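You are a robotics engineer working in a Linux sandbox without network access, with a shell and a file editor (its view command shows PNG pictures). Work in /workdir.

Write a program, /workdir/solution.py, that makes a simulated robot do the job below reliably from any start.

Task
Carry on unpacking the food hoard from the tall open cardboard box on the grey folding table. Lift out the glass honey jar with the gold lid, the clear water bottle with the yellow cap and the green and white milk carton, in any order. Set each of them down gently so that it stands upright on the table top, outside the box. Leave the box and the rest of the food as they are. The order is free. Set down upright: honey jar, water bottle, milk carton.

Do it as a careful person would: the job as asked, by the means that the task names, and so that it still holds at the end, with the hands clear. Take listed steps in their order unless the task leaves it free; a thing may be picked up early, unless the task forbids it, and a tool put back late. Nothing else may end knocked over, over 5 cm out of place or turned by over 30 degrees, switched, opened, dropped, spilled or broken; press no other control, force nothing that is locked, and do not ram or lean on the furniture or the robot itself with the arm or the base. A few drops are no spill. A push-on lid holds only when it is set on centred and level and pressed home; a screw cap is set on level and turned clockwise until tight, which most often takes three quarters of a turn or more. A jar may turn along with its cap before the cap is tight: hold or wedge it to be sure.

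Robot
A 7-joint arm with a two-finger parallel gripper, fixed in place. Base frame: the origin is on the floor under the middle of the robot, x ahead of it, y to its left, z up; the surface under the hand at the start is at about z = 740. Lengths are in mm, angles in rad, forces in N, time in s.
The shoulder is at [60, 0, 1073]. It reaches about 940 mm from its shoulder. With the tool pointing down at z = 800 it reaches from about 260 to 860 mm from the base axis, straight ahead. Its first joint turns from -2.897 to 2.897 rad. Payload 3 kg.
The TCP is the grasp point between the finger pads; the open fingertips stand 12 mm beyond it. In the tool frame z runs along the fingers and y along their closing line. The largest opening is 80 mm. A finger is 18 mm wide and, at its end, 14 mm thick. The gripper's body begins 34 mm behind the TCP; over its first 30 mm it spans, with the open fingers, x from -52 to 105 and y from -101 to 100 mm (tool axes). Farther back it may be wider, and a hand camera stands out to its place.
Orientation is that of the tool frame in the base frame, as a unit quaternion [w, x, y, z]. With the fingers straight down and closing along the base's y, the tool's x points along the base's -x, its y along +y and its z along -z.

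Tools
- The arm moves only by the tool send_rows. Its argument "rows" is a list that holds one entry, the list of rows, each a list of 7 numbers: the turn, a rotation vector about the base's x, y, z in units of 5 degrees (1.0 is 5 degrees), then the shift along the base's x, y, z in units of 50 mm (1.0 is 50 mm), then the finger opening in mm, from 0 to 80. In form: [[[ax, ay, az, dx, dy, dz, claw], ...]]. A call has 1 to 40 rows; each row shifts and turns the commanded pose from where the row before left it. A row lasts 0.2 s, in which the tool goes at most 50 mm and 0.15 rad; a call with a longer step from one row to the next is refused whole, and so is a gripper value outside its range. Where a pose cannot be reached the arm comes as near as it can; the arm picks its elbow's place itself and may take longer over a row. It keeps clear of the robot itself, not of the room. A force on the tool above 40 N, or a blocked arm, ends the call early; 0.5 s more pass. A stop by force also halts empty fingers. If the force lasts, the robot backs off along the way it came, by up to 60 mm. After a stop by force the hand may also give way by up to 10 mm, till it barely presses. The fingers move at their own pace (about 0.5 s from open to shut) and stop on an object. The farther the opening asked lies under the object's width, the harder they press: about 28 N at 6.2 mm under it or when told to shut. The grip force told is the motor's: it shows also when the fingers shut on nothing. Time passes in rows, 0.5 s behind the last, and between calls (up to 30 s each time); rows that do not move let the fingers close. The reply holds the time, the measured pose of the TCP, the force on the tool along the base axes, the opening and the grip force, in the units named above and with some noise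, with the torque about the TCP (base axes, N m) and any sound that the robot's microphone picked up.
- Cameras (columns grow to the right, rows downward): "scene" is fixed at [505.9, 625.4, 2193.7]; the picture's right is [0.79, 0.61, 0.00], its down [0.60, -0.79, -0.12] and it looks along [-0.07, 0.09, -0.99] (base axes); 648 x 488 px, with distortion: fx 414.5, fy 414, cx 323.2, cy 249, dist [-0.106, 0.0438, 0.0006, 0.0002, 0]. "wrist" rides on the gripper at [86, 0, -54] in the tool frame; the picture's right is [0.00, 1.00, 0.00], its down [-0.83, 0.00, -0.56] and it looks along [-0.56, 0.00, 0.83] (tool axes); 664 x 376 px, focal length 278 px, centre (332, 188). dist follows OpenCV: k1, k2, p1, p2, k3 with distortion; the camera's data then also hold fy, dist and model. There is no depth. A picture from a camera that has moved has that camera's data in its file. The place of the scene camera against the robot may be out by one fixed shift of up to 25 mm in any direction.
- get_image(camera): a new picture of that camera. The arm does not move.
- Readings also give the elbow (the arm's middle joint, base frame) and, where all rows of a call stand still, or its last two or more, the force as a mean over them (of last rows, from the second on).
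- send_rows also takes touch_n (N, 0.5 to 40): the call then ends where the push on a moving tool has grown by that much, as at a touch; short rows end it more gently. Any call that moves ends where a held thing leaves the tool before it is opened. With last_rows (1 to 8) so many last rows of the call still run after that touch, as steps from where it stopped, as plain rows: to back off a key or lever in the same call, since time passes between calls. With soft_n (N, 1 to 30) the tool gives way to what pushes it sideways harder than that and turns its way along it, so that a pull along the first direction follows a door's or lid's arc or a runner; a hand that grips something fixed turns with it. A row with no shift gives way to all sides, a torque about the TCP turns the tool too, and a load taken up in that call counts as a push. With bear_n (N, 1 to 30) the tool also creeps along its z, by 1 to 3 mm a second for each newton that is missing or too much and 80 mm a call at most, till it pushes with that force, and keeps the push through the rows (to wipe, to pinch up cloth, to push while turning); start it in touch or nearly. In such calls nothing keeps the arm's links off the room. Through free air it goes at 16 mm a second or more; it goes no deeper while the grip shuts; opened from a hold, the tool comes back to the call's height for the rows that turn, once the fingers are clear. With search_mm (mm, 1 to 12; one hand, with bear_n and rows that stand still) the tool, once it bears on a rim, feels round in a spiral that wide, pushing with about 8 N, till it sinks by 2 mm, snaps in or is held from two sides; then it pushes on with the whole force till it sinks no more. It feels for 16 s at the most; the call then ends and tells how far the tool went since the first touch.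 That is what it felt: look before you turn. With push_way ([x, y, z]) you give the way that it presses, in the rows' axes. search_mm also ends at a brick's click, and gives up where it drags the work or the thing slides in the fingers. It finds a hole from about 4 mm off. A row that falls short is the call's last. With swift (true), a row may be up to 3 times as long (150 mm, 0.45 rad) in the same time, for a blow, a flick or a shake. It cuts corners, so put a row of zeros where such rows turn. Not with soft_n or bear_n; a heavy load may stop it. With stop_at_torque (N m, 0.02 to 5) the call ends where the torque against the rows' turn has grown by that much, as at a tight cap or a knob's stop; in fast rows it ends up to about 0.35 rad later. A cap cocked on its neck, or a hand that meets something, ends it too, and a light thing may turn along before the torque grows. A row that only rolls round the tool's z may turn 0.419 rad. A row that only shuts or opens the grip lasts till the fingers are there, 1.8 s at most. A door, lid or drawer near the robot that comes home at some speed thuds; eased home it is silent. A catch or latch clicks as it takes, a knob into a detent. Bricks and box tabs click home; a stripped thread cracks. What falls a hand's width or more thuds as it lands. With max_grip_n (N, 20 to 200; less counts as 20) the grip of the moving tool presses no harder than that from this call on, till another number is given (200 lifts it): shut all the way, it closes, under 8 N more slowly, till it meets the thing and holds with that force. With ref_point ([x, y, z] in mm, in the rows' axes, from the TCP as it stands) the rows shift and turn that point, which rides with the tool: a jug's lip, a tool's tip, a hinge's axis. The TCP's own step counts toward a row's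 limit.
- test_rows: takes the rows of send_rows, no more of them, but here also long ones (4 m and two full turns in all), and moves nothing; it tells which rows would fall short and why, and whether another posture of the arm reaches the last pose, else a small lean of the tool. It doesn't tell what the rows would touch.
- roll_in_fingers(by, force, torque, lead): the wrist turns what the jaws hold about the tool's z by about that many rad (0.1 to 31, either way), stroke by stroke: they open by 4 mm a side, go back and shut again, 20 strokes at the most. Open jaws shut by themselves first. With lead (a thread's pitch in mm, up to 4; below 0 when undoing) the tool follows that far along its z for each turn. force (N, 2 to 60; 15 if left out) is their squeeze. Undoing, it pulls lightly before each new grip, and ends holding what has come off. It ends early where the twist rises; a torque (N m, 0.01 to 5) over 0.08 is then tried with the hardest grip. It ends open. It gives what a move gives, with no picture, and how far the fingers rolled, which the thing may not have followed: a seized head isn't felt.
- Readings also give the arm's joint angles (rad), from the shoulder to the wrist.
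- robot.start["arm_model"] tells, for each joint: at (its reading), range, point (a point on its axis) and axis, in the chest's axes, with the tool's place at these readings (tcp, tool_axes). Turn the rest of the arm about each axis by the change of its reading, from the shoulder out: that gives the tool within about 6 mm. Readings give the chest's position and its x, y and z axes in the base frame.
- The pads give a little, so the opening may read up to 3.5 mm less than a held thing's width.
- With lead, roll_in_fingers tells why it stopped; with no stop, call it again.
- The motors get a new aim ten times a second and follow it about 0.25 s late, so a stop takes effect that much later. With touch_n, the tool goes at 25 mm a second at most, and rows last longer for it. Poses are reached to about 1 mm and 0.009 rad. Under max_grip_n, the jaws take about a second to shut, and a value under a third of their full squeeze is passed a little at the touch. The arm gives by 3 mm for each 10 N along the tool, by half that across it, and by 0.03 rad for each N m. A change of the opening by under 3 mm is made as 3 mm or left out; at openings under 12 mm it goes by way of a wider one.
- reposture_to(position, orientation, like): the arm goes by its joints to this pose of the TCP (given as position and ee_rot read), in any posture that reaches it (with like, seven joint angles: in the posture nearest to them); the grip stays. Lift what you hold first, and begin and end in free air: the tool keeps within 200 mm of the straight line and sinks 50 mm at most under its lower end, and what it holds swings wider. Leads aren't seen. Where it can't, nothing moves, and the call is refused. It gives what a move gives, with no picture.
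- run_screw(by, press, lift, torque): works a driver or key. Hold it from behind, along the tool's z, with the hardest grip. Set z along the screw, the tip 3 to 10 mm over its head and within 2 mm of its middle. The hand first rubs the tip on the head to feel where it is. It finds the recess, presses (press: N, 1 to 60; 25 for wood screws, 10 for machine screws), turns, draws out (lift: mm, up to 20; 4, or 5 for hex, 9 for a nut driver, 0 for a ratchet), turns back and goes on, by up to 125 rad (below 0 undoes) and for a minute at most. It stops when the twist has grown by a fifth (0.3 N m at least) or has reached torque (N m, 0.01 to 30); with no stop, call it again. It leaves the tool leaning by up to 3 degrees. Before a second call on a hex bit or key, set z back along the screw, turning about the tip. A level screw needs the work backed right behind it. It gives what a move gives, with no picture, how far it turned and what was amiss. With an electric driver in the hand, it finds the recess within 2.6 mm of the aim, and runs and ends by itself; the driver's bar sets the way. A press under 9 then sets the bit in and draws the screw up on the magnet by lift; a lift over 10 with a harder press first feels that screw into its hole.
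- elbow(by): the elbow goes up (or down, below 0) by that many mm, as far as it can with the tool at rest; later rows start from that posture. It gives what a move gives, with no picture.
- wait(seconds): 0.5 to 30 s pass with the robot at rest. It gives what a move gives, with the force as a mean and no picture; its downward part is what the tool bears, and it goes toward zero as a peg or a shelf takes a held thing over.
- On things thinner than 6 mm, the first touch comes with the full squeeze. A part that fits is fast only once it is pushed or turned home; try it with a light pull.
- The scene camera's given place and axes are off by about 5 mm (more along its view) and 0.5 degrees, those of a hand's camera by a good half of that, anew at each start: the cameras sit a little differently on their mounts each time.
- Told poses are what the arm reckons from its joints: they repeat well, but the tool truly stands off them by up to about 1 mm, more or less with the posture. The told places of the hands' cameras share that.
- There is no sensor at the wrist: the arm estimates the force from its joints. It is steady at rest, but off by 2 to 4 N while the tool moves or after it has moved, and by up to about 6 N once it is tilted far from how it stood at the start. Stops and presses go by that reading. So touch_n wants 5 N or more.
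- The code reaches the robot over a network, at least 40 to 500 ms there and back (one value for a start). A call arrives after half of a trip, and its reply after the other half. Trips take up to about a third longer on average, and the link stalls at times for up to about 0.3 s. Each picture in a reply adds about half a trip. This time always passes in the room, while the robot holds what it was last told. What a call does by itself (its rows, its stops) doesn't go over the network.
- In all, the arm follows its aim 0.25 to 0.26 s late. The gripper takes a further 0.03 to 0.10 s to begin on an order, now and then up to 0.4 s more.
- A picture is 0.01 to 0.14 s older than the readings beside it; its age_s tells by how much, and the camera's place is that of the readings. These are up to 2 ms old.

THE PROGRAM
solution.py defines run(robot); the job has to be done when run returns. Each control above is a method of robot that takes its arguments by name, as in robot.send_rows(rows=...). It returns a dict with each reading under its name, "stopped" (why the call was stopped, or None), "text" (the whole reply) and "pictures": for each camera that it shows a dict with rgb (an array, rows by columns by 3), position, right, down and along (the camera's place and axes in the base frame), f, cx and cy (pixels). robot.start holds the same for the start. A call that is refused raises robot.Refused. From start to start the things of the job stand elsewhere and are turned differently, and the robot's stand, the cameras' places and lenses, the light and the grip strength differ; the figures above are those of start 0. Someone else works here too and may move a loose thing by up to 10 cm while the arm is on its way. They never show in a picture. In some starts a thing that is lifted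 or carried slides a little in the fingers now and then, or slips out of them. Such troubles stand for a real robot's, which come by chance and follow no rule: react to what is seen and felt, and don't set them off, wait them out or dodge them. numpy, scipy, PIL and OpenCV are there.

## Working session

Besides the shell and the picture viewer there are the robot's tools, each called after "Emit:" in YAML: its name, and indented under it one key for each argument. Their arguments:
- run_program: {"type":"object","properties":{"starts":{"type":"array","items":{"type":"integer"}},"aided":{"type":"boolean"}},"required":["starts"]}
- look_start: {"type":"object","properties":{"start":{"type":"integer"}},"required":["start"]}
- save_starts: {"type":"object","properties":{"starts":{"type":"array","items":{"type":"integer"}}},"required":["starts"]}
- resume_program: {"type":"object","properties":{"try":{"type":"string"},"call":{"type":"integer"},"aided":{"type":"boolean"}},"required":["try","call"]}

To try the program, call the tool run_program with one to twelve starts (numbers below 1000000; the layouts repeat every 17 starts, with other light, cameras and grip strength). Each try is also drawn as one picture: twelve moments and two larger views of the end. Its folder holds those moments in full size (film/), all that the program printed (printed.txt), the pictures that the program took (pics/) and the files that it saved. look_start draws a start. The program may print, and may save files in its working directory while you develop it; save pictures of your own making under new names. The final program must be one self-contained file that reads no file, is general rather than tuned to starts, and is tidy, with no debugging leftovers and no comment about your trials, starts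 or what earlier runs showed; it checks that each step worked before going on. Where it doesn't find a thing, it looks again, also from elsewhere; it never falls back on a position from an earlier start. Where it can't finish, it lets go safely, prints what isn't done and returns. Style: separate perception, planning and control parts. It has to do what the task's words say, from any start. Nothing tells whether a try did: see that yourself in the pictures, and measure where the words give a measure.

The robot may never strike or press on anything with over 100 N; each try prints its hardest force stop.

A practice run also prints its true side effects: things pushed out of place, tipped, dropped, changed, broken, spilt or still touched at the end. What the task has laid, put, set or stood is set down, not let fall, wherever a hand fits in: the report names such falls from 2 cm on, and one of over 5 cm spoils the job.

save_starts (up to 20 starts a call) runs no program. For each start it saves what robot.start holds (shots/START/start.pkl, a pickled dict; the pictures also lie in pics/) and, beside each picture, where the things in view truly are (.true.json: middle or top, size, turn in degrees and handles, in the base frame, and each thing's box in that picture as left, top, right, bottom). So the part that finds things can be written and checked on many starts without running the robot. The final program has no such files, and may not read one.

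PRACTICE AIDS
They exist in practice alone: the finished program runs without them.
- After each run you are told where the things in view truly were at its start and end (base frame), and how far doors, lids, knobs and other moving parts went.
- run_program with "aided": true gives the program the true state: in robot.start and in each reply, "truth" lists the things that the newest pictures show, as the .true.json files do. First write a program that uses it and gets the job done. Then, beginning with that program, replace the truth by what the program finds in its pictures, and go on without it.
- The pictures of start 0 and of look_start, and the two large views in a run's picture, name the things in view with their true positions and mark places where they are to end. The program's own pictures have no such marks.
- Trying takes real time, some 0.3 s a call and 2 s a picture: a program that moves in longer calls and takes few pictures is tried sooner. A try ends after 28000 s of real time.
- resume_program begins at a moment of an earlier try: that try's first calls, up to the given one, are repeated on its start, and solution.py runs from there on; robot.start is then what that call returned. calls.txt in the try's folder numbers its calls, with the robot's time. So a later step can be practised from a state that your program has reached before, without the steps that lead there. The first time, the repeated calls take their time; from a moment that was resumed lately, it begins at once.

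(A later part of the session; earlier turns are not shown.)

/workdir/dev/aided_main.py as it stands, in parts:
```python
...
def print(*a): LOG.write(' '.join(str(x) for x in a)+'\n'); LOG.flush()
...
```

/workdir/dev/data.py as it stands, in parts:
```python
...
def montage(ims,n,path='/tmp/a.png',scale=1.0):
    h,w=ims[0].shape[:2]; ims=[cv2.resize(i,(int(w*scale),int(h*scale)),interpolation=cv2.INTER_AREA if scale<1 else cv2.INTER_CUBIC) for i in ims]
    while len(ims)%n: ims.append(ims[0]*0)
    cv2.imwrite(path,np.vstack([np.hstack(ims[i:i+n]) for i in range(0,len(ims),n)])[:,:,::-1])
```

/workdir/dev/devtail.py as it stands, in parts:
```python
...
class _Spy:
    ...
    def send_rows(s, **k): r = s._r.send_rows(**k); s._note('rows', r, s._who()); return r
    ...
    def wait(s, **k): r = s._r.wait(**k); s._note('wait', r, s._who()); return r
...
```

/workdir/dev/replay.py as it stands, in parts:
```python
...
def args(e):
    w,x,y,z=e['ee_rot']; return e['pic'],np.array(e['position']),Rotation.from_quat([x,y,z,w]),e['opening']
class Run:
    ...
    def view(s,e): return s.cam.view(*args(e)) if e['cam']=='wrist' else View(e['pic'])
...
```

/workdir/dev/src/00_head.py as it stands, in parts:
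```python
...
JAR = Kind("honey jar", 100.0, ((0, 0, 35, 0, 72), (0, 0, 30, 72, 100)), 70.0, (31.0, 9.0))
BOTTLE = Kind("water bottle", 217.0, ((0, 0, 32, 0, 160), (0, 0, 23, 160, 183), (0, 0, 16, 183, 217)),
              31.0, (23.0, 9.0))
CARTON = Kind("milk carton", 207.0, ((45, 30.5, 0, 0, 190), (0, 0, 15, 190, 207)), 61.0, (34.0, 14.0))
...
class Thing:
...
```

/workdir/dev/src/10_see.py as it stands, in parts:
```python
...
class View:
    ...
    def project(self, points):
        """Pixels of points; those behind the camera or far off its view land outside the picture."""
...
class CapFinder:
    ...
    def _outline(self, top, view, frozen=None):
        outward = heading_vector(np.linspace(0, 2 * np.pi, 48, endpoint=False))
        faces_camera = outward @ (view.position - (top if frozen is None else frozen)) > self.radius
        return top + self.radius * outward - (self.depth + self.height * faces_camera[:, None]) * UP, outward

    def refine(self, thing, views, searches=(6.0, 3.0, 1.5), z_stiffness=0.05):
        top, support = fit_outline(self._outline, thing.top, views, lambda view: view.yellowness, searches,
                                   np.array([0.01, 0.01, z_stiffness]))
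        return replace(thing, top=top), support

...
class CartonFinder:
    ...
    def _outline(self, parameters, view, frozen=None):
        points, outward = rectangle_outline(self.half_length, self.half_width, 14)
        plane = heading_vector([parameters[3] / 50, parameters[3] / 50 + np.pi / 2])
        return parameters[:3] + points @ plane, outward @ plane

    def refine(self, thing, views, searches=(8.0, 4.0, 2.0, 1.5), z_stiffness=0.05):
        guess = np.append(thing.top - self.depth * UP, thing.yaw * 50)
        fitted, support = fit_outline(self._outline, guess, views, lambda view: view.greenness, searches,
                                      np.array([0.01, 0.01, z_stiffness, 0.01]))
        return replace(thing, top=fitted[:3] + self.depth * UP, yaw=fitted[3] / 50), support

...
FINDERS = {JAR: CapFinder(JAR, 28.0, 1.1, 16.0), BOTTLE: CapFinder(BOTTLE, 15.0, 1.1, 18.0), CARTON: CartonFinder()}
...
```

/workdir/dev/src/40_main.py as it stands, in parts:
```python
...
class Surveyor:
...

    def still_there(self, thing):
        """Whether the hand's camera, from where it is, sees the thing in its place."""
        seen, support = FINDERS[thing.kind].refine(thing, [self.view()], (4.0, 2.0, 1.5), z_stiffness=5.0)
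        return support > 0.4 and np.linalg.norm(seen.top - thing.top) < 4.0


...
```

```bash
cd /workdir; sed -n 1,45p runs/013_start8/log.txt | cut -c1-220; echo; grep -n -A14 "HANDLE honey" runs/013_start13/log.txt | cut -c1-220 | head -40
```

```text
SURVEY t29 ('in', ['jar [0.6 0.1 0.1]', 'bot [1.1 0.2 0.6]', 'car [ 0.6 -0.6  0.4]'], 'out', [], 3, 'lamp', 0)
HANDLE honey jar [ 438.6  560.1 1035.1] h -30 lean 0 open 80.0 short 0.0 rim False place [148. 723. 812.] merit 48
  21 take rows t39 [438.9, 560.5, 1105.6] o 80.0 g 0.0 F [-0.5, -0.6, 0.6] q3 0.2  jar rel [ -1   0 -95] foot 963 tilt 0 
  23 take rows t41 [438.7, 560.5, 1083.1] o 80.0 g 0.0 F [-1.8, 0.0, 1.4] q3 0.2  jar rel [ -1   0 -72] foot 963 tilt 0 
  24 take rows t45 [438.1, 561.0, 1034.8] o 80.0 g 0.1 F [-1.0, -0.6, 1.9] q3 0.2  jar rel [  0  -1 -24] foot 963 tilt 0 
  25 take rows t47 [438.2, 560.8, 1035.0] o 68.3 g 30.3 F [-1.2, -0.6, 2.0] q3 0.2  jar rel [ -1   0 -24] foot 963 tilt 0 
  26 lift rows t49 [438.1, 560.6, 1045.9] o 68.3 g 30.0 F [-0.3, 0.3, -7.5] q3 0.2  jar rel [ -1   0 -24] foot 974 tilt 0 
  27 lift rows t51 [438.9, 559.9, 1134.9] o 68.3 g 29.8 F [-1.0, 0.8, -6.1] q3 0.2  jar rel [ -1   0 -23] foot 1063 tilt 1 
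  28 deliver rows t56 [148.3, 722.8, 849.6] o 68.3 g 29.8 F [-0.6, -0.5, -3.5] q3 0.2  jar rel [ -1   0 -24] foot 778 tilt 1 
  29 deliver/lower rows t61 [148.2, 722.9, 811.3] o 68.3 g 29.8 F [-0.7, -0.1, -2.3] q3 0.2  jar rel [ -1   0 -23] foot 740 tilt 0 stopped in row 21: the force on the tool changed by as much as was ask
  30 let_go rows t62 [148.2, 722.9, 811.3] o 80.0 g 0.0 F [-1.1, 0.2, -0.3] q3 0.2  jar rel [ -1   0 -23] foot 740 tilt 0 
  31 let_go rows t64 [148.5, 722.6, 880.9] o 80.0 g 0.3 F [-0.7, 0.6, -0.8] q3 0.2  jar rel [ -2   0 -93] foot 740 tilt 0 
SURVEY t83 ('in', ['bot [1.3 0.2 0.4]', 'car [ 1.  -0.6  0.2]'], 'out', ['jar [ 2.6  2.  -6. ]'], 3, 'lamp', 0)
HANDLE water bottle [ 535.1  491.  1050.4] h 0 lean 5 open 42.0 short 0.0 rim False place [288.  762.7 937. ] merit 46
  45 take rows t88 [534.9, 491.5, 1120.7] o 42.0 g 0.1 F [-1.6, 0.8, 0.2] q3 0.1  bot rel [  -1    0 -161] foot 853 tilt 0 
  47 take rows t90 [535.3, 490.9, 1098.8] o 42.0 g 0.1 F [-0.2, 0.5, 0.2] q3 0.1  bot rel [  -1    0 -139] foot 853 tilt 0 
  48 take rows t95 [535.1, 490.1, 1050.4] o 42.0 g 0.1 F [0.3, 0.1, 1.5] q3 0.1  bot rel [ -1   1 -90] foot 853 tilt 0 
  49 take rows t96 [534.9, 490.4, 1050.6] o 26.4 g 30.2 F [-0.9, 0.5, 1.6] q3 0.1  bot rel [  0   1 -91] foot 853 tilt 0 
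  50 lift rows t98 [535.3, 490.7, 1062.0] o 26.3 g 30.1 F [-0.1, 0.4, -5.1] q3 0.1  bot rel [  0   0 -91] foot 865 tilt 0 
  51 lift rows t101 [535.3, 490.6, 1261.5] o 26.2 g 30.0 F [-1.6, 0.6, -5.3] q3 0.1  bot rel [  1   1 -90] foot 1064 tilt 1 
  52 deliver rows t107 [287.2, 762.2, 974.5] o 26.2 g 29.7 F [-0.9, -0.7, -4.4] q3 0.2  bot rel [  0   1 -90] foot 777 tilt 1 
  53 deliver/lower rows t111 [287.9, 762.5, 937.4] o 26.2 g 29.9 F [-0.6, 0.8, -2.9] q3 0.2  bot rel [  0   2 -90] foot 740 tilt 1 stopped in row 19: the force on the tool changed by as much as was ask
  54 let_go rows t113 [287.8, 762.6, 937.3] o 42.0 g 0.1 F [-1.0, 0.7, -1.1] q3 0.2  bot rel [  3   2 -90] foot 739 tilt 3 
  55 let_go rows t115 [287.6, 762.5, 1007.7] o 42.1 g 0.0 F [-0.4, 0.3, -1.5] q3 0.3  bot rel [ -19    8 -162] foot 740 tilt 0 
SURVEY t135 ('in', ['car [ 0.8 -0.7  0.2]'], 'out', ['jar [ 1.5  1.9 -5.7]', 'bot [ 1.4  1.  -2.7]'], 3, 'lamp', 0)
HANDLE milk carton [ 555.8  413.3 1043.2] h 5 lean 0 open 80.0 short 14.0 rim True place [ 88.  542.7 930. ] merit 39
  69 take rows t139 [555.4, 412.9, 1113.3] o 80.0 g 0.2 F [-1.0, 0.5, 0.4] q3 -0.0  car rel [   0    1 -158] foot 853 tilt 0 
  71 take rows t141 [555.5, 413.4, 1091.9] o 80.0 g 0.1 F [-0.7, 0.5, 1.5] q3 0.0  car rel [   0    1 -137] foot 853 tilt 0 
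  72 take rows t146 [555.6, 413.1, 1042.1] o 80.0 g 0.1 F [-0.6, -0.2, 1.1] q3 0.0  car rel [ -1   1 -87] foot 853 tilt 0 stopped in row 22: the force on the tool changed by as much as was ask
  73 take rows t148 [555.7, 412.9, 1042.5] o 80.0 g 0.0 F [-0.5, 0.3, 1.2] q3 0.0  car rel [ -1   1 -88] foot 853 tilt 0 
  74 take rows t149 [555.7, 412.8, 1042.7] o 59.2 g 30.2 F [-0.2, 0.4, 0.1] q3 0.0  car rel [ -1   1 -88] foot 853 tilt 0 
  75 ease rows t151 [555.6, 412.9, 1047.5] o 59.2 g 29.5 F [-0.8, 1.0, -5.8] q3 0.0  car rel [ -1   1 -88] foot 858 tilt 0 
  76 ease rows t153 [544.6, 424.8, 1048.8] o 59.2 g 29.9 F [0.0, -1.6, -6.7] q3 0.0  car rel [ -1   1 -88] foot 860 tilt 0 
  77 ease rows t155 [544.2, 423.8, 1043.5] o 59.2 g 30.4 F [-0.3, 0.6, -4.7] q3 0.0  car rel [  0   1 -88] foot 854 tilt 0 
  78 let_go rows t156 [544.2, 423.9, 1043.5] o 80.0 g 0.1 F [-0.7, 0.5, -0.8] q3 0.0  car rel [  0   2 -88] foot 853 tilt 0 
  79 let_go rows t158 [544.7, 423.7, 1113.7] o 80.0 g 0.0 F [-1.6, 0.3, -1.0] q3 0.0  car rel [  -1    2 -159] foot 853 tilt 0 
SURVEY t175 ('in', ['car [-0.3 -0.7  0.7]'], 'out', ['jar [ 2.1  1.8 -3.9]', 'bot [ 1.6  1.3 -1.6]'], 3, 'lamp', 0)
HANDLE milk carton [ 543.7  425.3 1030.7] h 3 lean 0 open 80.0 short 1.0 rim False place [ 87.8 543.3 917. ] merit 40
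  93 take rows t179 [543.0, 425.2, 1100.9] o 80.0 g 0.1 F [-0.2, 0.1, 0.3] q3 0.0  car rel [   1    1 -146] foot 853 tilt 0 
  95 take rows t181 [543.1, 425.5, 1078.9] o 80.0 g 0.0 F [-0.8, -0.1, 1.3] q3 0.0  car rel [   1    0 -124] foot 853 tilt 0 
  96 take rows t186 [543.3, 425.7, 1030.7] o 80.0 g 0.2 F [-1.2, 0.2, 1.7] q3 0.0  car rel [  1   0 -76] foot 853 tilt 0 
  97 take rows t187 [543.5, 425.6, 1030.8] o 59.3 g 29.9 F [-0.9, -0.1, 1.6] q3 0.0  car rel [  0   0 -76] foot 853 tilt 0 
  98 lift rows t189 [542.9, 425.6, 1042.1] o 59.3 g 30.4 F [-0.5, 1.1, -7.8] q3 0.0  car rel [  0   0 -76] foot 865 tilt 0 
  99 lift rows t192 [543.5, 425.7, 1240.3] o 59.3 g 30.5 F [-1.4, -1.1, -7.2] q3 0.1  car rel [  0   0 -75] foot 1063 tilt 0 
  100 deliver rows t199 [87.4, 542.9, 954.7] o 59.2 g 29.9 F [-0.9, 0.6, -4.8] q3 0.4  car rel [  0   0 -76] foot 777 tilt 0 

2:HANDLE honey jar [ 500.5  449.1 1036.4] h -15 lean 0 open 80.0 short 0.0 rim False place [310.4 712.4 812. ] merit 48
3-  30 take rows t69 [501.2, 449.7, 1106.6] o 80.1 g 0.0 F [-0.5, 0.3, 1.5] q3 -0.0  jar rel [  0  -2 -96] foot 963 tilt 0 
4-  32 take rows t71 [501.1, 448.9, 1083.9] o 80.1 g 0.0 F [-1.0, 0.0, 2.9] q3 -0.0  jar rel [  0  -1 -73] foot 963 tilt 0 
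5-  33 take rows t76 [501.1, 449.1, 1036.2] o 80.1 g 0.1 F [-0.7, 0.0, 1.4] q3 0.0  jar rel [  0  -1 -25] foot 963 tilt 0 
6-  34 take rows t78 [500.9, 448.9, 1036.0] o 67.5 g 26.2 F [-0.8, 0.0, 0.8] q3 0.0  jar rel [  0  -1 -25] foot 963 tilt 0 
7-  35 lift rows t80 [500.6, 448.5, 1047.0] o 67.5 g 25.8 F [-1.7, 0.2, -5.6] q3 0.0  jar rel [ -1   0 -24] foot 974 tilt 0 
8-  36 lift rows t82 [500.4, 448.8, 1122.9] o 0.0 g 20.9 F [-0.9, 0.4, -0.7] q3 0.0  jar rel [   0   -2 -112] foot 963 tilt 0 stopped in row 6: the held thing left the tool; the commanded pose is 
9-  37 let_go rows t84 [500.6, 448.8, 1122.7] o 80.1 g 0.0 F [-0.9, 0.7, -0.7] q3 0.0  jar rel [  -1   -2 -112] foot 963 tilt 0 
10-  38 let_go rows t86 [500.0, 448.8, 1192.7] o 80.1 g 0.1 F [0.1, -0.3, 0.2] q3 0.0  jar rel [   0   -2 -182] foot 963 tilt 0 
11-SURVEY t126 ('in', ['jar [-1.5  0.7  0.8]', 'bot [-0.4  0.9  0.7]', 'car [-0.1 -0.2 -0. ]'], 'out', [], 4, 'lamp', 0)
12:HANDLE honey jar [ 498.5  447.7 1035.8] h -15 lean 0 open 80.0 short 0.0 rim False place [310.4 712.3 812. ] merit 48
13-  59 take rows t136 [500.3, 447.5, 1105.5] o 80.1 g 0.1 F [-0.7, -0.1, 0.9] q3 -0.0  jar rel [  0   0 -94] foot 963 tilt 0 
14-  61 take rows t138 [499.2, 448.1, 1083.9] o 80.1 g 0.1 F [0.3, 0.1, 1.3] q3 -0.0  jar rel [  1  -1 -73] foot 963 tilt 0 
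15-  62 take rows t143 [499.2, 448.4, 1035.0] o 80.1 g 0.0 F [-0.8, 0.6, 1.6] q3 0.0  jar rel [  1  -1 -24] foot 963 tilt 0 
16-  63 take rows t145 [499.4, 448.2, 1035.0] o 67.5 g 25.5 F [-0.7, 0.4, 1.6] q3 0.0  jar rel [  0   0 -24] foot 963 tilt 0 
17-  64 lift rows t147 [499.3, 448.0, 1046.5] o 67.5 g 25.8 F [-1.1, 0.1, -5.3] q3 0.0  jar rel [  0  -1 -24] foot 975 tilt 0 
18-  65 lift rows t149 [498.6, 447.5, 1136.5] o 67.5 g 26.6 F [-0.6, -0.1, -5.4] q3 0.0  jar rel [ -1   0 -24] foot 1065 tilt 0 
19-  66 deliver rows t155 [311.0, 713.3, 850.6] o 67.5 g 25.4 F [-1.3, 0.2, -4.1] q3 0.2  jar rel [  0  -1 -24] foot 779 tilt 0 
20-  67 deliver/lower rows t160 [311.0, 713.5, 811.5] o 67.5 g 25.7 F [-0.6, 0.3, -0.8] q3 0.2  jar rel [  0   0 -24] foot 740 tilt 0 stopped in row 20: the force on the tool changed by as much as was ask
21-  68 let_go rows t161 [311.0, 713.5, 811.5] o 79.6 g 0.2 F [-0.7, 0.4, 1.4] q3 0.2  jar rel [  0   0 -24] foot 740 tilt 0 
22-  69 let_go rows t164 [310.5, 713.1, 881.7] o 79.6 g 0.1 F [-0.3, 0.8, -0.1] q3 0.2  jar rel [  0   0 -94] foot 740 tilt 0 
23-SURVEY t206 ('in', ['bot [-0.5  1.2  1. ]', 'car [-0.1 -0.  -0.1]'], 'out', ['jar [-1.2  1.5 -1.5]'], 4, 'lamp', 0)
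24-HANDLE water bottle [ 597.5  381.2 1051. ] h 0 lean 0 open 42.0 short 0.0 rim False place [450.3 672.5 937. ] merit 46
25-  91 take rows t212 [596.7, 381.5, 1120.5] o 41.6 g 0.0 F [0.5, 0.9, 1.0] q3 -0.1  bot rel [   1   -2 -160] foot 853 tilt 0 
26-  93 take rows t215 [596.2, 382.1, 1098.1] o 41.6 g 0.1 F [0.0, -0.1, 1.7] q3 -0.1  bot rel [   2   -2 -138] foot 853 tilt 0 
```

View /workdir/runs/013_start4/film.png

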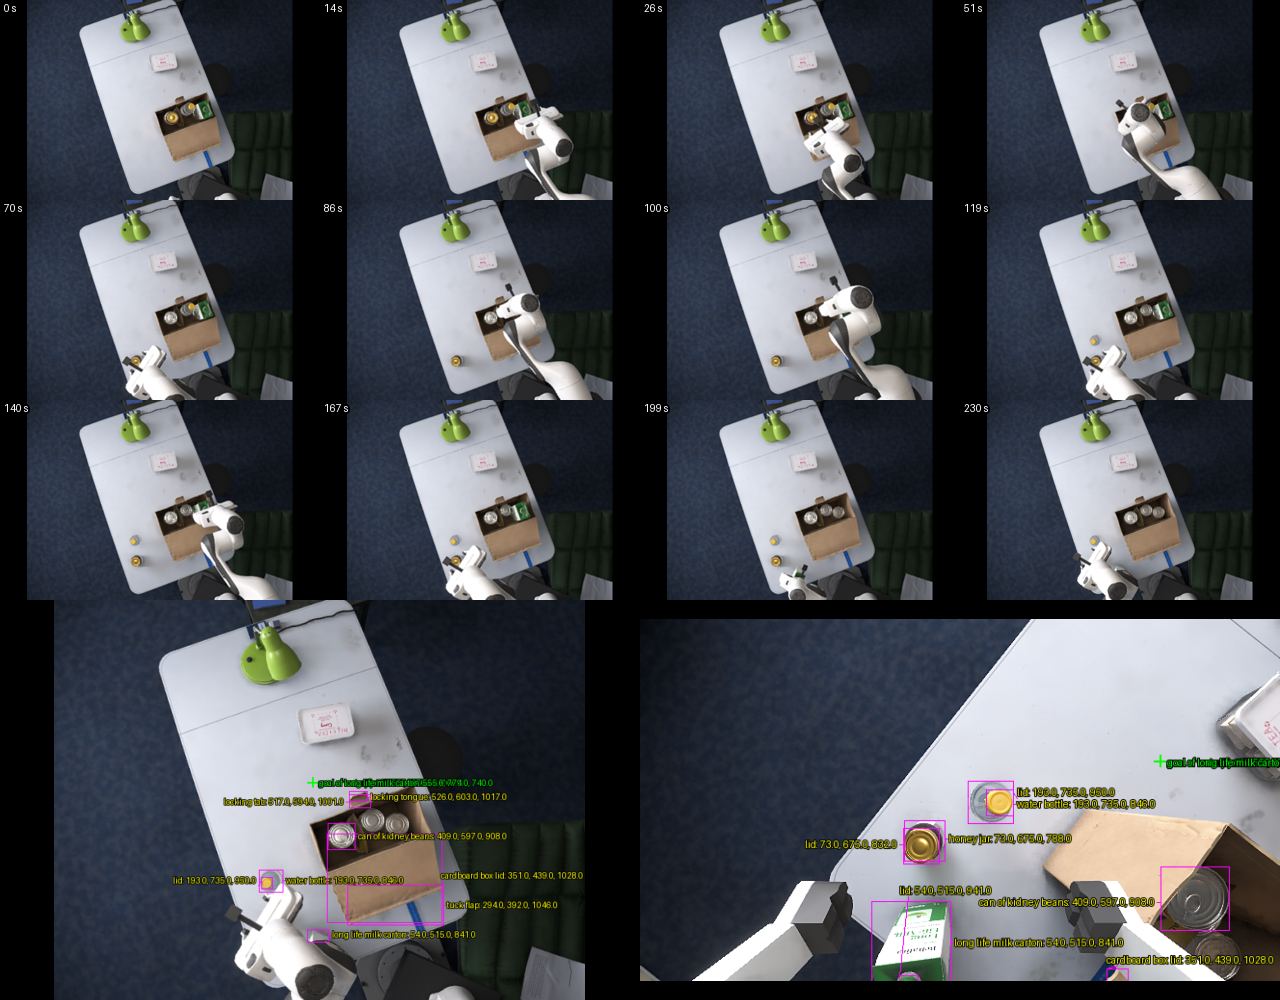

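```bash
cd /workdir; sed -n 50,57p runs/013_start8/calls.txt | cut -c1-200; grep -h -B1 -A1 "let_go.*bot rel" runs/01[23]_*/log.txt | grep "bot rel" | cut -c1-150; cat dev/explib.py | head -60
```

```text
50 98.0 s send_rows
51 101.1 s send_rows
52 106.6 s send_rows
53 111.2 s send_rows
54 112.7 s send_rows
55 114.6 s send_rows
56 116.8 s send_rows
57 119.2 s reposture_to
  57 deliver/lower rows t118 [291.8, 691.1, 940.0] o 30.2 g 41.8 F [0.9, -0.1, -0.3]  bot rel [  0   2 -93] foot 740 tilt 0 stopped in row 36: the for
  58 let_go rows t120 [291.8, 691.1, 940.0] o 42.2 g 0.0 F [1.4, -0.8, 1.4]  bot rel [  1   2 -94] foot 740 tilt 0 
  59 let_go rows t121 [290.9, 691.4, 1010.4] o 42.2 g 0.1 F [0.1, -0.6, 1.9]  bot rel [   2    2 -164] foot 740 tilt 0 
  52 deliver/lower rows t113 [791.7, 294.8, 938.2] o 26.2 g 32.3 F [-1.2, -0.7, -2.2]  bot rel [  6   2 -90] foot 739 tilt 4 stopped in row 34: the fo
  53 let_go rows t114 [791.8, 294.9, 937.7] o 41.9 g 0.0 F [-1.0, -0.1, -2.4]  bot rel [  8  -1 -90] foot 738 tilt 5 
  53 deliver/lower rows t137 [171.4, 713.4, 938.0] o 25.7 g 26.2 F [-1.1, -0.1, 0.1]  bot rel [  1   0 -91] foot 740 tilt 1 stopped in row 34: the for
  54 let_go rows t139 [171.3, 713.6, 938.0] o 41.8 g 0.1 F [-1.1, -0.2, 2.0]  bot rel [  2  -3 -92] foot 740 tilt 0 
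  55 let_go rows t141 [170.7, 712.8, 1008.3] o 41.8 g 0.0 F [-0.9, -0.1, -0.6]  bot rel [   2   -2 -162] foot 740 tilt 0 
  51 deliver/lower rows t116 [-31.5, -798.4, 938.6] o 26.2 g 37.9 F [-2.0, 0.3, -3.9]  bot rel [  0  -4 -92] foot 739 tilt 3 stopped in row 34: the fo
  52 let_go rows t117 [-31.6, -798.5, 938.1] o 55.2 g 0.1 F [-2.7, 0.6, -2.8]  bot rel [  8  -4 -90] foot 738 tilt 5 
  29 deliver/lower rows t65 [141.0, 671.0, 938.0] o 25.7 g 28.0 F [-1.2, -0.2, -3.4]  bot rel [  0   1 -91] foot 740 tilt 1 stopped in row 34: the for
  30 let_go rows t67 [141.0, 671.0, 937.7] o 41.9 g 0.1 F [-2.3, -0.6, -1.9]  bot rel [  4   2 -91] foot 739 tilt 3 
  31 let_go rows t68 [141.3, 669.8, 1008.0] o 41.9 g 0.1 F [-0.1, -1.1, -1.1]  bot rel [  36    6 -161] foot 740 tilt 1 
  52 deliver/lower rows t119 [288.8, 764.0, 937.8] o 26.0 g 30.2 F [-1.3, 0.4, -2.9]  bot rel [  0   1 -91] foot 740 tilt 1 stopped in row 34: the for
  53 let_go rows t121 [288.7, 764.0, 937.8] o 42.0 g 0.7 F [-1.2, 0.2, -0.6]  bot rel [ -5   7 -91] foot 740 tilt 0 
  54 let_go rows t122 [288.4, 763.8, 1008.3] o 42.0 g 0.1 F [0.3, 0.0, -1.9]  bot rel [  -6    8 -162] foot 740 tilt 0 
  99 deliver/lower rows t238 [449.9, 672.9, 938.3] o 25.3 g 26.6 F [-1.5, 0.8, -0.7] q3 -0.1  bot rel [  1  -1 -91] foot 740 tilt 0 stopped in row 20:
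  100 let_go rows t240 [449.9, 672.9, 938.4] o 42.5 g 0.1 F [-1.3, 0.6, 1.4] q3 -0.1  bot rel [  1  -1 -92] foot 740 tilt 0 
  101 let_go rows t242 [449.6, 672.5, 1008.2] o 42.5 g 0.0 F [-0.3, 0.3, -0.4] q3 -0.1  bot rel [   1    0 -162] foot 740 tilt 0 
  29 deliver/lower rows t75 [-278.2, 751.1, 937.4] o 29.9 g 32.7 F [-1.3, 0.4, -0.2] q3 0.2  bot rel [  0   4 -90] foot 739 tilt 1 stopped in row 22: 
  30 let_go rows t76 [-278.3, 751.1, 937.4] o 41.8 g 0.0 F [-0.7, -0.4, 1.8] q3 0.2  bot rel [  0   7 -91] foot 740 tilt 0 
  31 let_go rows t78 [-277.9, 751.3, 1007.3] o 41.8 g 0.0 F [-1.1, -0.2, 0.8] q3 0.3  bot rel [   0    7 -161] foot 740 tilt 0 
  25 deliver/lower rows t51 [-31.4, -757.4, 937.6] o 25.9 g 37.2 F [-1.3, -0.2, -1.1] q3 0.2  bot rel [  0  -1 -91] foot 740 tilt 1 stopped in row 20:
  26 let_go rows t53 [-31.4, -757.4, 937.7] o 55.0 g 0.1 F [-1.6, -0.1, 0.8] q3 0.2  bot rel [  0  -2 -91] foot 740 tilt 0 
  27 let_go rows t55 [-30.8, -757.1, 1008.2] o 55.0 g 0.1 F [-1.5, -0.3, -0.9] q3 0.2  bot rel [   1   -2 -162] foot 740 tilt 0 
  49 deliver/lower rows t111 [194.5, 735.3, 937.0] o 25.9 g 35.1 F [0.5, 0.3, -1.0] q3 0.2  bot rel [  0   0 -90] foot 740 tilt 0 stopped in row 21: t
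  50 let_go rows t112 [194.5, 735.3, 937.0] o 41.9 g 0.0 F [0.7, -0.2, 1.1] q3 0.2  bot rel [ -2   0 -91] foot 740 tilt 0 
  51 let_go rows t114 [194.0, 735.3, 1006.9] o 41.9 g 0.1 F [0.9, 0.6, -0.5] q3 0.3  bot rel [  -1    0 -161] foot 740 tilt 0 
  78 deliver/lower rows t144 [243.0, 712.6, 939.9] o 30.5 g 20.4 F [-0.6, 2.1, -2.2] q3 -0.1  bot rel [ -1   1 -93] foot 740 tilt 1 stopped in row 21:
  79 let_go rows t146 [243.1, 712.6, 939.9] o 42.6 g 0.1 F [-0.6, 1.1, 0.1] q3 -0.1  bot rel [ -2   0 -94] foot 740 tilt 0 
  80 let_go rows t148 [243.7, 712.8, 1009.7] o 42.6 g 0.0 F [-0.5, 0.8, -2.6] q3 0.1  bot rel [  -3    0 -164] foot 740 tilt 0 
  53 deliver/lower rows t111 [287.9, 762.5, 937.4] o 26.2 g 29.9 F [-0.6, 0.8, -2.9] q3 0.2  bot rel [  0   2 -90] foot 740 tilt 1 stopped in row 19: 
  54 let_go rows t113 [287.8, 762.6, 937.3] o 42.0 g 0.1 F [-1.0, 0.7, -1.1] q3 0.2  bot rel [  3   2 -90] foot 739 tilt 3 
  55 let_go rows t115 [287.6, 762.5, 1007.7] o 42.1 g 0.0 F [-0.4, 0.3, -1.5] q3 0.3  bot rel [ -19    8 -162] foot 740 tilt 0 
import numpy as np, cv2, pickle
from scipy.spatial.transform import Rotation as Rot

def q2R(q):
    return Rot.from_quat([q[1], q[2], q[3], q[0]]).as_matrix()
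def R2q(R):
    x,y,z,w = Rot.from_matrix(R).as_quat(); return [w,x,y,z]
def tool_R(az, tilt):
    """tool x (camera side) points along azimuth az; fingers lean toward az by tilt"""
    d = np.array([np.cos(az), np.sin(az), 0.]); up = np.array([0,0,1.])
    z = d*np.sin(tilt) - up*np.cos(tilt); x = d*np.cos(tilt) + up*np.sin(tilt)
    return np.column_stack([x, np.cross(z, x), z])
class Arm:
    def __init__(s, robot):
        s.r = robot; s.last = robot.start; s.claw = 80.
    @property
    def p(s): return np.array(s.last['position'], float)
    @property
    def R(s): return q2R(s.last['ee_rot'])
    def move(s, p, R=None, step=45., claw=None, tail=0, **kw):
        if R is None: R = s.R
        if claw is not None: s.claw = claw
        d = np.array(p, float) - s.p; rv = Rot.from_matrix(R @ s.R.T).as_rotvec()
        n = int(max(1, np.ceil(np.linalg.norm(d)/step), np.ceil(np.linalg.norm(rv)/0.14)))
        row = list(np.degrees(rv)/5/n) + list(d/50/n) + [s.claw]
        rows = [[float(v) for v in row]]*n + [[0,0,0,0,0,0,s.claw]]*tail
        while rows:
            s.last = s.r.send_rows(rows=[rows[:40]], **kw); rows = rows[40:]
            if s.last['stopped']: break
        l = s.last
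        print('move', np.round(p,1), '->', l['position'], 'rot err %.3f'%np.linalg.norm(Rot.from_matrix(R @ s.R.T).as_rotvec()), l['stopped'], 'F', l['wrist_force'], 'T', l['wrist_torque'], l['opening'], l['gripper_force'], l['joint angles'], 't', l['time_s'], list(l.get('pictures',{})))
        return l
    def spin_to(s, p, az, tilt):
        # turn about z the way that lowers joint 7
        x = s.R[:,0]; a0 = np.arctan2(x[1], x[0]); q7 = s.last['joint angles'][6]
        da = (az - a0 + np.pi) % (2*np.pi) - np.pi
        if q7 + da > 2.0: da -= 2*np.pi
        print('da', da, q7)
        p0 = s.p
        s.move((p0+np.array(p))/2, tool_R(a0+da/2, tilt/2))
        s.move(p, tool_R(az, tilt))
def thing(reply, name):
    for t in reply['truth']:
        if t['name']==name: return t
```

```bash
cd /workdir; cp solution.py /tmp/sol_dev.py; cat > solution.py <<'E'
import numpy as np
def show(tag, r):
    b=[t for t in r['truth'] if t['name']=='water bottle']
    print(tag, r['time_s'], r['position'], r['opening'], r['wrist_force'], b[0] if tag=='start' else (b[0]['centre'], b[0]['tilt'], b[0]['foot_top_z']))
def run(robot):
    show('start', robot.start)
    r=robot.send_rows(rows=[[[0,0,0,0,0,0,42]]]); show('open', r)
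    for i in range(8):
        r=robot.wait(seconds=0.5); show('wait', r)
E
```

```text
(no output)
```

Emit:
resume_program:
  try: "013_start8"
  call: 53
  aided: true

```text
start 8: the program ran to its end; ended at 122 s after 9 calls; force stops 0; side effects: none; picture: runs/014_start8/film.png
truly, at the start (base frame, mm): honey jar middle [438.0, 560.0, 1011.0], turned -135.0 degrees; folding table top [555.0, 774.0, 740.0], turned -135.0 degrees; water bottle middle [534.0, 491.0, 960.0], turned -135.0 degrees; long life milk carton middle [555.0, 414.0, 955.0], turned -135.0 degrees; tuck flap middle [326.0, 360.0, 1047.0], turned to 3.0 degrees (shut 0.0, open 90.0); cardboard box lid middle [383.0, 406.0, 1029.0], turned to 180.1 degrees (shut 0.0, open 180.0); lid middle [438.0, 560.0, 1056.0], turned -135.0 degrees; lid middle [555.0, 414.0, 1054.0], turned -135.0 degrees; lid middle [534.0, 491.0, 1063.0], turned -135.0 degrees
truly, at the end (base frame, mm): honey jar middle [147.0, 723.0, 788.0], turned -168.0 degrees; folding table top [555.0, 774.0, 740.0], turned -135.0 degrees; water bottle middle [286.0, 768.0, 846.0], turned -108.0 degrees; long life milk carton middle [555.0, 414.0, 955.0], turned -135.0 degrees; lid middle [286.0, 768.0, 950.0], turned -108.0 degrees; lid middle [147.0, 723.0, 832.0], turned -168.0 degrees; can of kidney beans middle [441.0, 565.0, 908.0], turned -25.0 degrees; can of kidney beans middle [441.0, 565.0, 798.0], turned -95.0 degrees; trail meal pouch middle [474.0, 516.0, 838.0], turned -135.0 degrees; locking tab middle [549.0, 562.0, 1001.0], turned to -0.0 degrees (shut 0.0, open 90.0); tall cardboard box middle [487.0, 503.0, 885.0], turned -135.0 degrees; locking tongue middle [558.0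, 571.0, 1017.0], turned to -6.0 degrees (shut 0.0, open 60.0); cardboard box lid middle [383.0, 406.0, 1029.0], turned to 180.2 degrees (shut 0.0, open 180.0); can of tomatoes middle [535.0, 492.0, 798.0], turned -135.0 degrees; tuck flap middle [326.0, 360.0, 1047.0], turned to 3.0 degrees (shut 0.0, open 90.0)
truly, parts that move: tuck flap turns from 0 (shut) to 90 (open) degrees: 3 at the start, 3 to 3 on the way, 3 at the end; cardboard box lid turns from 0 (shut) to 180 (open) degrees: 180.1 at the start, 180.1 to 180.2 on the way, 180.2 at the end; locking tongue turns from 0 (shut) to 60 (open) degrees: -6 at the start, -6 to -6 on the way, -6 at the end; locking tab turns from 0 (shut) to 90 (open) degrees: -0 at the start, -0 to -0 on the way, -0 at the end
start 111.2 [288.0, 762.5, 937.4] 26.2 [-0.6, 0.8, -2.9] {'name': 'water bottle', 'centre': [288.0, 764.0, 847.0], 'size': [64.0, 64.0, 213.0], 'yaw': -107.0, 'tilt': 1, 'foot_top_z': [740.0, 954.0]}
open 112.3 [287.9, 762.6, 937.3] 42.0 [-1.0, 0.7, -1.4] ([291.0, 765.0, 847.0], 3, [739.0, 956.0])
wait 113.5 [288.1, 762.5, 937.6] 42.1 [-0.6, 0.4, -0.7] ([286.0, 768.0, 847.0], 0, [740.0, 953.0])
wait 114.7 [288.0, 762.5, 937.4] 42.1 [-0.6, 0.5, -0.7] ([286.0, 768.0, 846.0], 0, [740.0, 953.0])
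wait 115.9 [288.0, 762.5, 937.4] 42.1 [-0.7, 0.5, -0.7] ([286.0, 768.0, 846.0], 0, [740.0, 953.0])
wait 117.1 [288.0, 762.5, 937.4] 42.1 [-0.7, 0.5, -0.8] ([286.0, 768.0, 846.0], 0, [740.0, 953.0])
wait 118.3 [288.0, 762.5, 937.4] 42.1 [-0.7, 0.5, -0.7] ([286.0, 768.0, 846.0], 0, [740.0, 953.0])
wait 119.6 [288.0, 762.5, 937.4] 42.1 [-0.7, 0.4, -0.7] ([286.0, 768.0, 846.0], 0, [740.0, 953.0])
wait 120.8 [288.0, 762.5, 937.4] 42.1 [-0.7, 0.5, -0.7] ([286.0, 768.0, 846.0], 0, [740.0, 953.0])
wait 122.0 [288.0, 762.5, 937.4] 42.1 [-0.7, 0.5, -0.8] ([286.0, 768.0, 846.0], 0, [740.0, 953.0])
```

```bash
cd /workdir; cat > solution.py <<'E'
import numpy as np
def show(tag, r):
    b=[t for t in r['truth'] if t['name']=='water bottle']
    print(tag, r['time_s'], r['position'], r['opening'], r['wrist_force'], (b[0]['centre'], b[0]['tilt'], b[0]['foot_top_z']))
def run(robot):
    show('start', robot.start)
    for o in (30, 33.5, 37, 42):
        r=robot.send_rows(rows=[[[0,0,0,0,0,0,o]]]); show('open', r)
        r=robot.wait(seconds=0.5); show('wait', r)
    r=robot.send_rows(rows=[[[0,0,0,0,0,0.3,42]]*5]); show('up', r)
    r=robot.wait(seconds=0.5); show('wait', r)
E
```

```text
(no output)
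```

Emit:
resume_program:
  try: "013_start8"
  call: 53
  aided: true

```text
start 8: the program ran to its end; ended at 123 s after 10 calls; force stops 0; side effects: none; picture: runs/015_start8/film.png
truly, at the start (base frame, mm): honey jar middle [438.0, 560.0, 1011.0], turned -135.0 degrees; folding table top [555.0, 774.0, 740.0], turned -135.0 degrees; water bottle middle [534.0, 491.0, 960.0], turned -135.0 degrees; long life milk carton middle [555.0, 414.0, 955.0], turned -135.0 degrees; tuck flap middle [326.0, 360.0, 1047.0], turned to 3.0 degrees (shut 0.0, open 90.0); cardboard box lid middle [383.0, 406.0, 1029.0], turned to 180.1 degrees (shut 0.0, open 180.0); lid middle [438.0, 560.0, 1056.0], turned -135.0 degrees; lid middle [555.0, 414.0, 1054.0], turned -135.0 degrees; lid middle [534.0, 491.0, 1063.0], turned -135.0 degrees
truly, at the end (base frame, mm): honey jar middle [147.0, 723.0, 788.0], turned -168.0 degrees; folding table top [555.0, 774.0, 740.0], turned -135.0 degrees; water bottle middle [288.0, 767.0, 846.0], turned -109.0 degrees; long life milk carton middle [555.0, 414.0, 955.0], turned -135.0 degrees; lid middle [288.0, 767.0, 950.0], turned -109.0 degrees; lid middle [147.0, 723.0, 832.0], turned -168.0 degrees; can of kidney beans middle [441.0, 565.0, 908.0], turned -25.0 degrees; can of kidney beans middle [441.0, 565.0, 798.0], turned -95.0 degrees; locking tab middle [549.0, 562.0, 1001.0], turned to -0.0 degrees (shut 0.0, open 90.0); locking tongue middle [558.0, 571.0, 1017.0], turned to -6.0 degrees (shut 0.0, open 60.0); tall cardboard box middle [487.0, 503.0, 885.0], turned -135.0 degrees; trail meal pouch middle [474.0, 516.0, 838.0], turned -135.0 degrees; cardboard box lid middle [383.0, 406.0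, 1029.0], turned to 180.2 degrees (shut 0.0, open 180.0); tuck flap middle [326.0, 360.0, 1047.0], turned to 3.0 degrees (shut 0.0, open 90.0); can of tomatoes middle [535.0, 492.0, 798.0], turned -135.0 degrees; lid middle [555.0, 414.0, 1054.0], turned -135.0 degrees
truly, parts that move: tuck flap turns from 0 (shut) to 90 (open) degrees: 3 at the start, 3 to 3 on the way, 3 at the end; cardboard box lid turns from 0 (shut) to 180 (open) degrees: 180.1 at the start, 180.1 to 180.2 on the way, 180.2 at the end; locking tab turns from 0 (shut) to 90 (open) degrees: -0 at the start, -0 to -0 on the way, -0 at the end; locking tongue turns from 0 (shut) to 60 (open) degrees: -6 at the start, -6 to -6 on the way, -6 at the end
start 111.2 [288.0, 762.5, 937.4] 26.2 [-0.6, 0.8, -2.9] ([288.0, 764.0, 847.0], 1, [740.0, 954.0])
open 112.6 [288.0, 762.6, 937.3] 30.0 [-0.7, 0.8, -1.3] ([289.0, 766.0, 847.0], 1, [740.0, 954.0])
wait 113.8 [288.0, 762.6, 937.2] 30.0 [-0.9, 0.8, -1.3] ([288.0, 766.0, 847.0], 1, [740.0, 954.0])
open 114.7 [287.8, 761.9, 937.8] 33.0 [-0.7, 0.9, -0.9] ([288.0, 767.0, 846.0], 0, [740.0, 953.0])
wait 115.9 [287.6, 761.9, 937.6] 33.0 [-0.8, 0.9, -0.8] ([288.0, 767.0, 846.0], 0, [740.0, 953.0])
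open 116.8 [287.6, 762.0, 937.6] 37.0 [-0.9, 0.9, -0.8] ([288.0, 767.0, 846.0], 0, [740.0, 953.0])
wait 118.0 [287.6, 762.0, 937.6] 37.0 [-0.7, 1.1, -0.8] ([288.0, 767.0, 846.0], 0, [740.0, 953.0])
open 119.1 [287.6, 761.9, 937.6] 42.0 [-0.8, 1.0, -0.9] ([288.0, 767.0, 846.0], 0, [740.0, 953.0])
wait 120.3 [287.6, 761.9, 937.6] 42.0 [-0.8, 1.0, -0.8] ([288.0, 767.0, 846.0], 0, [740.0, 953.0])
up 122.1 [287.9, 761.9, 1012.4] 42.0 [0.1, 0.2, -2.3] ([288.0, 767.0, 846.0], 0, [740.0, 953.0])
wait 123.3 [288.0, 762.0, 1012.6] 42.0 [0.4, 0.3, -1.8] ([288.0, 767.0, 846.0], 0, [740.0, 953.0])
```

```bash
cd /workdir; cp /tmp/sol_dev.py solution.py; cat dev/replay.py; cat dev/data.py | head -40; ls runs/013_start4 runs/013_start4/film
```

```text
import sys, time, glob
sys.path.insert(0,'dev')
from data import *
exec(''.join(open(f).read() for f in sorted(glob.glob('dev/src/*.py'))+['dev/truthstub.py']))
np.set_printoptions(suppress=True, precision=1, linewidth=200)
def args(e):
    w,x,y,z=e['ee_rot']; return e['pic'],np.array(e['position']),Rotation.from_quat([x,y,z,w]),e['opening']
class Run:
    def __init__(s,r):
        s.L=loadlog(r)
        for e in s.L: e['tag']=e['tag'].removeprefix('survey/')
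        s.cam=WristCamera(); s.name=r
        for e in [e for e in s.L if e['cam']=='wrist' and e['opening']>78][:3]: s.cam.calibrate(*args(e))
        n=int(r.split('start')[-1]); s.start=pickle.load(open(f'shots/{n%17}/start.pkl','rb')); s.arm=ArmModel(s.start)
        s.rounds=[]; prev=None
        for e in s.L:
            if e['tag']=='table_views' and prev!='table_views': s.rounds.append([])
            if s.rounds: s.rounds[-1].append(e)
            prev=e['tag']
    def view(s,e): return s.cam.view(*args(e)) if e['cam']=='wrist' else View(e['pic'])
    def scene(s,i):
        R=s.rounds[i]; bv=[s.view(e) for e in R if e['tag'].startswith('survey_box') and e['cam']=='wrist'][:3]
        rough,_=match_box(bv[0],Grid(bv[0].position,400,8)); box=refine_box(rough,bv)
        tv=[s.view(e) for e in R if e['tag']=='table_views']
        for v in tv: v.hide(box.corners(0))
        return box,bv,tv
def showmap(tm,box,things=(),pts=()):
    im=np.dstack([np.clip(tm.room*2.5+40*(tm.room>0),0,255)]*3).astype(np.uint8)
    q=lambda p:tuple(np.rint((np.array(p[:2])-tm.grid.xy[0,0])/tm.grid.cell).astype(int).tolist())
    for P in box.prisms()+[p for t in things for p in t.prisms()]:
        x,y,yaw,a,b,r,_,_=P; c=[np.array([x,y])+u*(a+r)*heading_vector(yaw)[:2]+v*(b+r)*heading_vector(yaw+np.pi/2)[:2] for u,v in ((1,1),(1,-1),(-1,-1),(-1,1))]
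        cv2.polylines(im,[np.array([q(p) for p in c])],True,(255,160,0))
    cv2.circle(im,q([60,0]),3,(255,0,0),-1)
    for p in pts: cv2.circle(im,q(p),2,(255,0,255),-1)
    return im[::-1].copy()
import pickle, cv2, glob, numpy as np
def loadlog(run):
    L=pickle.load(open(f'{run}/log.pkl','rb'))
    for e in L: e['pic']['rgb']=cv2.imdecode(e['pic']['rgb'],1)
    return L
def montage(ims,n,path='/tmp/a.png',scale=1.0):
    h,w=ims[0].shape[:2]; ims=[cv2.resize(i,(int(w*scale),int(h*scale)),interpolation=cv2.INTER_AREA if scale<1 else cv2.INTER_CUBIC) for i in ims]
    while len(ims)%n: ims.append(ims[0]*0)
    cv2.imwrite(path,np.vstack([np.hstack(ims[i:i+n]) for i in range(0,len(ims),n)])[:,:,::-1])
runs/013_start4:
calls.txt
film
film.png
log.pkl
log.txt
pics
printed.txt
solution.py

runs/013_start4/film:
00_0s.png
01_14s.png
02_26s.png
03_51s.png
04_70s.png
05_86s.png
06_100s.png
07_119s.png
08_140s.png
09_167s.png
10_199s.png
11_230s.png
```

```bash
cd /workdir; cat > /tmp/st.py <<'E'
import sys; sys.path.insert(0,'dev')
from replay import *
import re
NM={'honey jar':JAR,'water bottle':BOTTLE,'long life milk carton':CARTON}
for r in sorted(glob.glob('runs/01[23]_start*')):
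    R=Run(r)
    for e in R.L:
        if e['tag'].endswith('still_there'):
            p=np.array(e['position'])
            c=[t for t in e['truth'] if t['name'] in NM]
            t=min(c,key=lambda t:np.linalg.norm(np.array(t['centre'][:2])-p[:2]))
            k=NM[t['name']]
            th=Thing(k,np.array([*t['centre'][:2],t['foot_top_z'][0]+k.height]),np.radians(t['yaw']))
            v=R.view(e)
            out=[]
            for yaw in ((0,np.pi/2) if k is CARTON else (0,)):
                seen,sup=FINDERS[k].refine(replace(th,yaw=th.yaw+yaw),[v],(4.0,2.0,1.5),z_stiffness=5.0); out.append((sup,seen.top-th.top))
            sup,d=max(out,key=lambda o:o[0])
            lean=np.degrees(np.arccos(-args(e)[2].as_matrix()[2,2]))
            print(r[5:],k.name[-6:],'lean %.0f'%lean,'sup %.2f'%sup,d)
E
python /tmp/st.py
```

```text
012_start1 ey jar lean 25 sup 0.54 [-0.6  0.2  0.1]
012_start1 bottle lean 45 sup 1.00 [-0.8  0.9 -0. ]
012_start1 carton lean 40 sup 1.00 [ 0.2  0.7 -0. ]
012_start1 carton lean 35 sup 0.98 [ 0.1 -0.1 -0.1]
012_start10 ey jar lean 0 sup 0.71 [-0.2  0.9  0.1]
012_start10 bottle lean 10 sup 0.96 [1.  1.2 0. ]
012_start10 carton lean 0 sup 0.75 [-1.1  0.7 -0. ]
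012_start10 carton lean 0 sup 0.75 [-1.   0.6 -0. ]
012_start13 ey jar lean 0 sup 0.83 [-0.8  0.2  0.2]
012_start13 bottle lean 0 sup 0.92 [-0.3  0.2  0. ]
012_start13 carton lean 0 sup 0.95 [0.2 0.7 0.3]
012_start13 carton lean 0 sup 0.79 [-0.3  0.6  0.1]
012_start13 carton lean 0 sup 0.79 [-1.4 -1.  -0.1]
012_start13 carton lean 0 sup 0.80 [-1.8 -0.6 -0.1]
012_start13 carton lean 0 sup 0.79 [-0.2  0.3  0.1]
012_start13 carton lean 0 sup 0.79 [-1.6 -1.2 -0.1]
012_start13 carton lean 0 sup 0.77 [-0.9  0.5 -0. ]
012_start13 carton lean 0 sup 0.80 [-0.   0.8  0.1]
012_start3 ey jar lean 25 sup 0.83 [-1.4  0.5  0. ]
012_start3 bottle lean 10 sup 1.00 [-1.2 -1.3  0. ]
012_start5 bottle lean 5 sup 1.00 [-0.1  0.5  0. ]
012_start5 ey jar lean 0 sup 0.79 [-0.3 -1.1  0.2]
012_start5 carton lean 20 sup 1.00 [1.1 0.7 0.1]
012_start5 carton lean 10 sup 1.00 [0.1 0.3 0. ]
012_start8 ey jar lean 0 sup 0.67 [-0.6  0.   0.1]
012_start8 bottle lean 5 sup 0.96 [0.8 0.5 0. ]
012_start8 carton lean 0 sup 0.79 [0.4 0.4 0.1]
013_start13 ey jar lean 0 sup 0.75 [-0.8  0.3  0.1]
013_start13 ey jar lean 0 sup 0.83 [-1.8 -0.4  0.2]
013_start13 bottle lean 0 sup 0.94 [-0.5  0.8  0. ]
013_start13 carton lean 0 sup 1.00 [0.2 0.5 0.2]
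013_start13 carton lean 0 sup 1.00 [-0.   1.1  0.2]
013_start13 carton lean 0 sup 0.75 [-1.6 -0.9  0. ]
013_start2 bottle lean 20 sup 0.96 [-1.4 -0.2 -0. ]
013_start2 ey jar lean 5 sup 0.85 [-1.1 -0.8  0.1]
013_start2 carton lean 15 sup 0.93 [0.  0.5 0.1]
013_start2 carton lean 20 sup 0.93 [-0.6  0.1  0.1]
013_start3 bottle lean 10 sup 1.00 [-1.5 -1.4  0. ]
013_start3 ey jar lean 25 sup 0.73 [-2.   0.2 -0. ]
013_start3 carton lean 0 sup 0.75 [-0.4 -1.  -0. ]
013_start3 carton lean 0 sup 0.75 [-0.3 -1.4 -0. ]
013_start4 ey jar lean 0 sup 0.71 [-0.6 -1.2  0.2]
013_start4 bottle lean 5 sup 0.98 [-1.1  0.4  0. ]
013_start4 carton lean 20 sup 1.00 [0.1 0.4 0.2]
013_start4 carton lean 0 sup 0.80 [-1.6 -1.1  0. ]
013_start6 ey jar lean 25 sup 0.58 [ 0.2 -0.2  0.1]
013_start6 ey jar lean 25 sup 0.65 [ 0.4 -0.4  0.1]
013_start6 bottle lean 45 sup 1.00 [ 0.1 -0.1 -0. ]
013_start6 carton lean 40 sup 0.98 [ 1.2 -0.5 -0.1]
013_start6 carton lean 35 sup 0.98 [ 0.7 -0.2 -0.1]
013_start8 ey jar lean 0 sup 0.75 [-0.5 -0.1  0.1]
013_start8 bottle lean 5 sup 0.98 [0.6 0.2 0. ]
013_start8 carton lean 0 sup 0.79 [0.5 0.2 0.1]
013_start8 carton lean 0 sup 1.00 [ 0.6 -0.1  0.3]
```

```bash
cd /workdir; cat > /tmp/st2.py <<'E'
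import sys; sys.path.insert(0,'dev')
from replay import *
ims=[]
for r,i in (('013_start6',0),('012_start1',0),('013_start8',0),('013_start3',1)):
    R=Run('runs/'+r)
    e=[e for e in R.L if e['tag'].endswith('still_there')][i]
    t=[t for t in e['truth'] if t['name']=='honey jar'][0]
    v=R.view(e); top=np.array([*t['centre'][:2],t['foot_top_z'][0]+100.])
    pts=v.project(FINDERS[JAR]._outline(top,v)[0]); c=pts.mean(0).astype(int)
    for src in (v.rgb, np.dstack([np.clip(v.yellowness*3+60,0,255)]*3)):
        im=cv2.resize(src.astype(np.uint8)[c[1]-60:c[1]+60,c[0]-75:c[0]+75],None,fx=2,fy=2,interpolation=cv2.INTER_CUBIC)
        for p in pts: cv2.circle(im,tuple(((p-c+[75.5,60.5])*2).astype(int).tolist()),1,(0,255,255),-1)
        ims.append(im)
montage(ims,4)
E
python /tmp/st2.py
```

```text
(no output)
```

View /tmp/a.png

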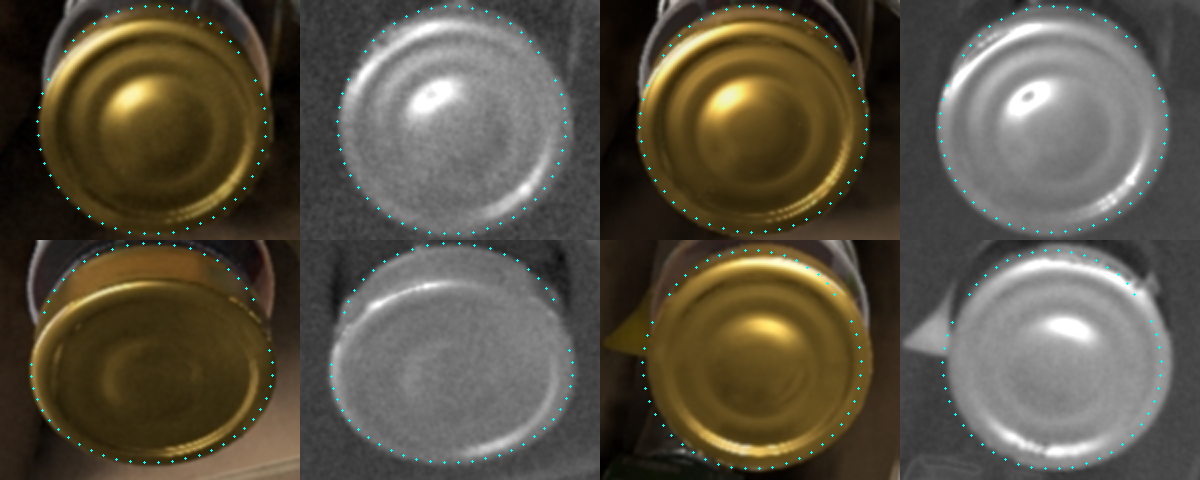

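```bash
cd /workdir; cat > /tmp/df.py <<'E'
import sys; sys.path.insert(0,'dev')
from data import *
ims=[]
for r in sorted(sum([glob.glob(p) for p in sys.argv[1:]],[])):
    f=sorted(glob.glob(r+'/film/*.png'))
    a,b=cv2.imread(f[0])[:,:,::-1],cv2.imread(f[-1])[:,:,::-1]
    ga,gb=[cv2.cvtColor(x,cv2.COLOR_RGB2GRAY) for x in (a,b)]
    im=np.dstack([ga,gb,gb]).copy(); cv2.putText(im,r[5:],(5,25),0,0.8,(255,255,0),2); ims.append(im)
montage(ims,4,scale=0.5)
E
python /tmp/df.py 'runs/01[23]_start*'
```

```text
(no output)
```

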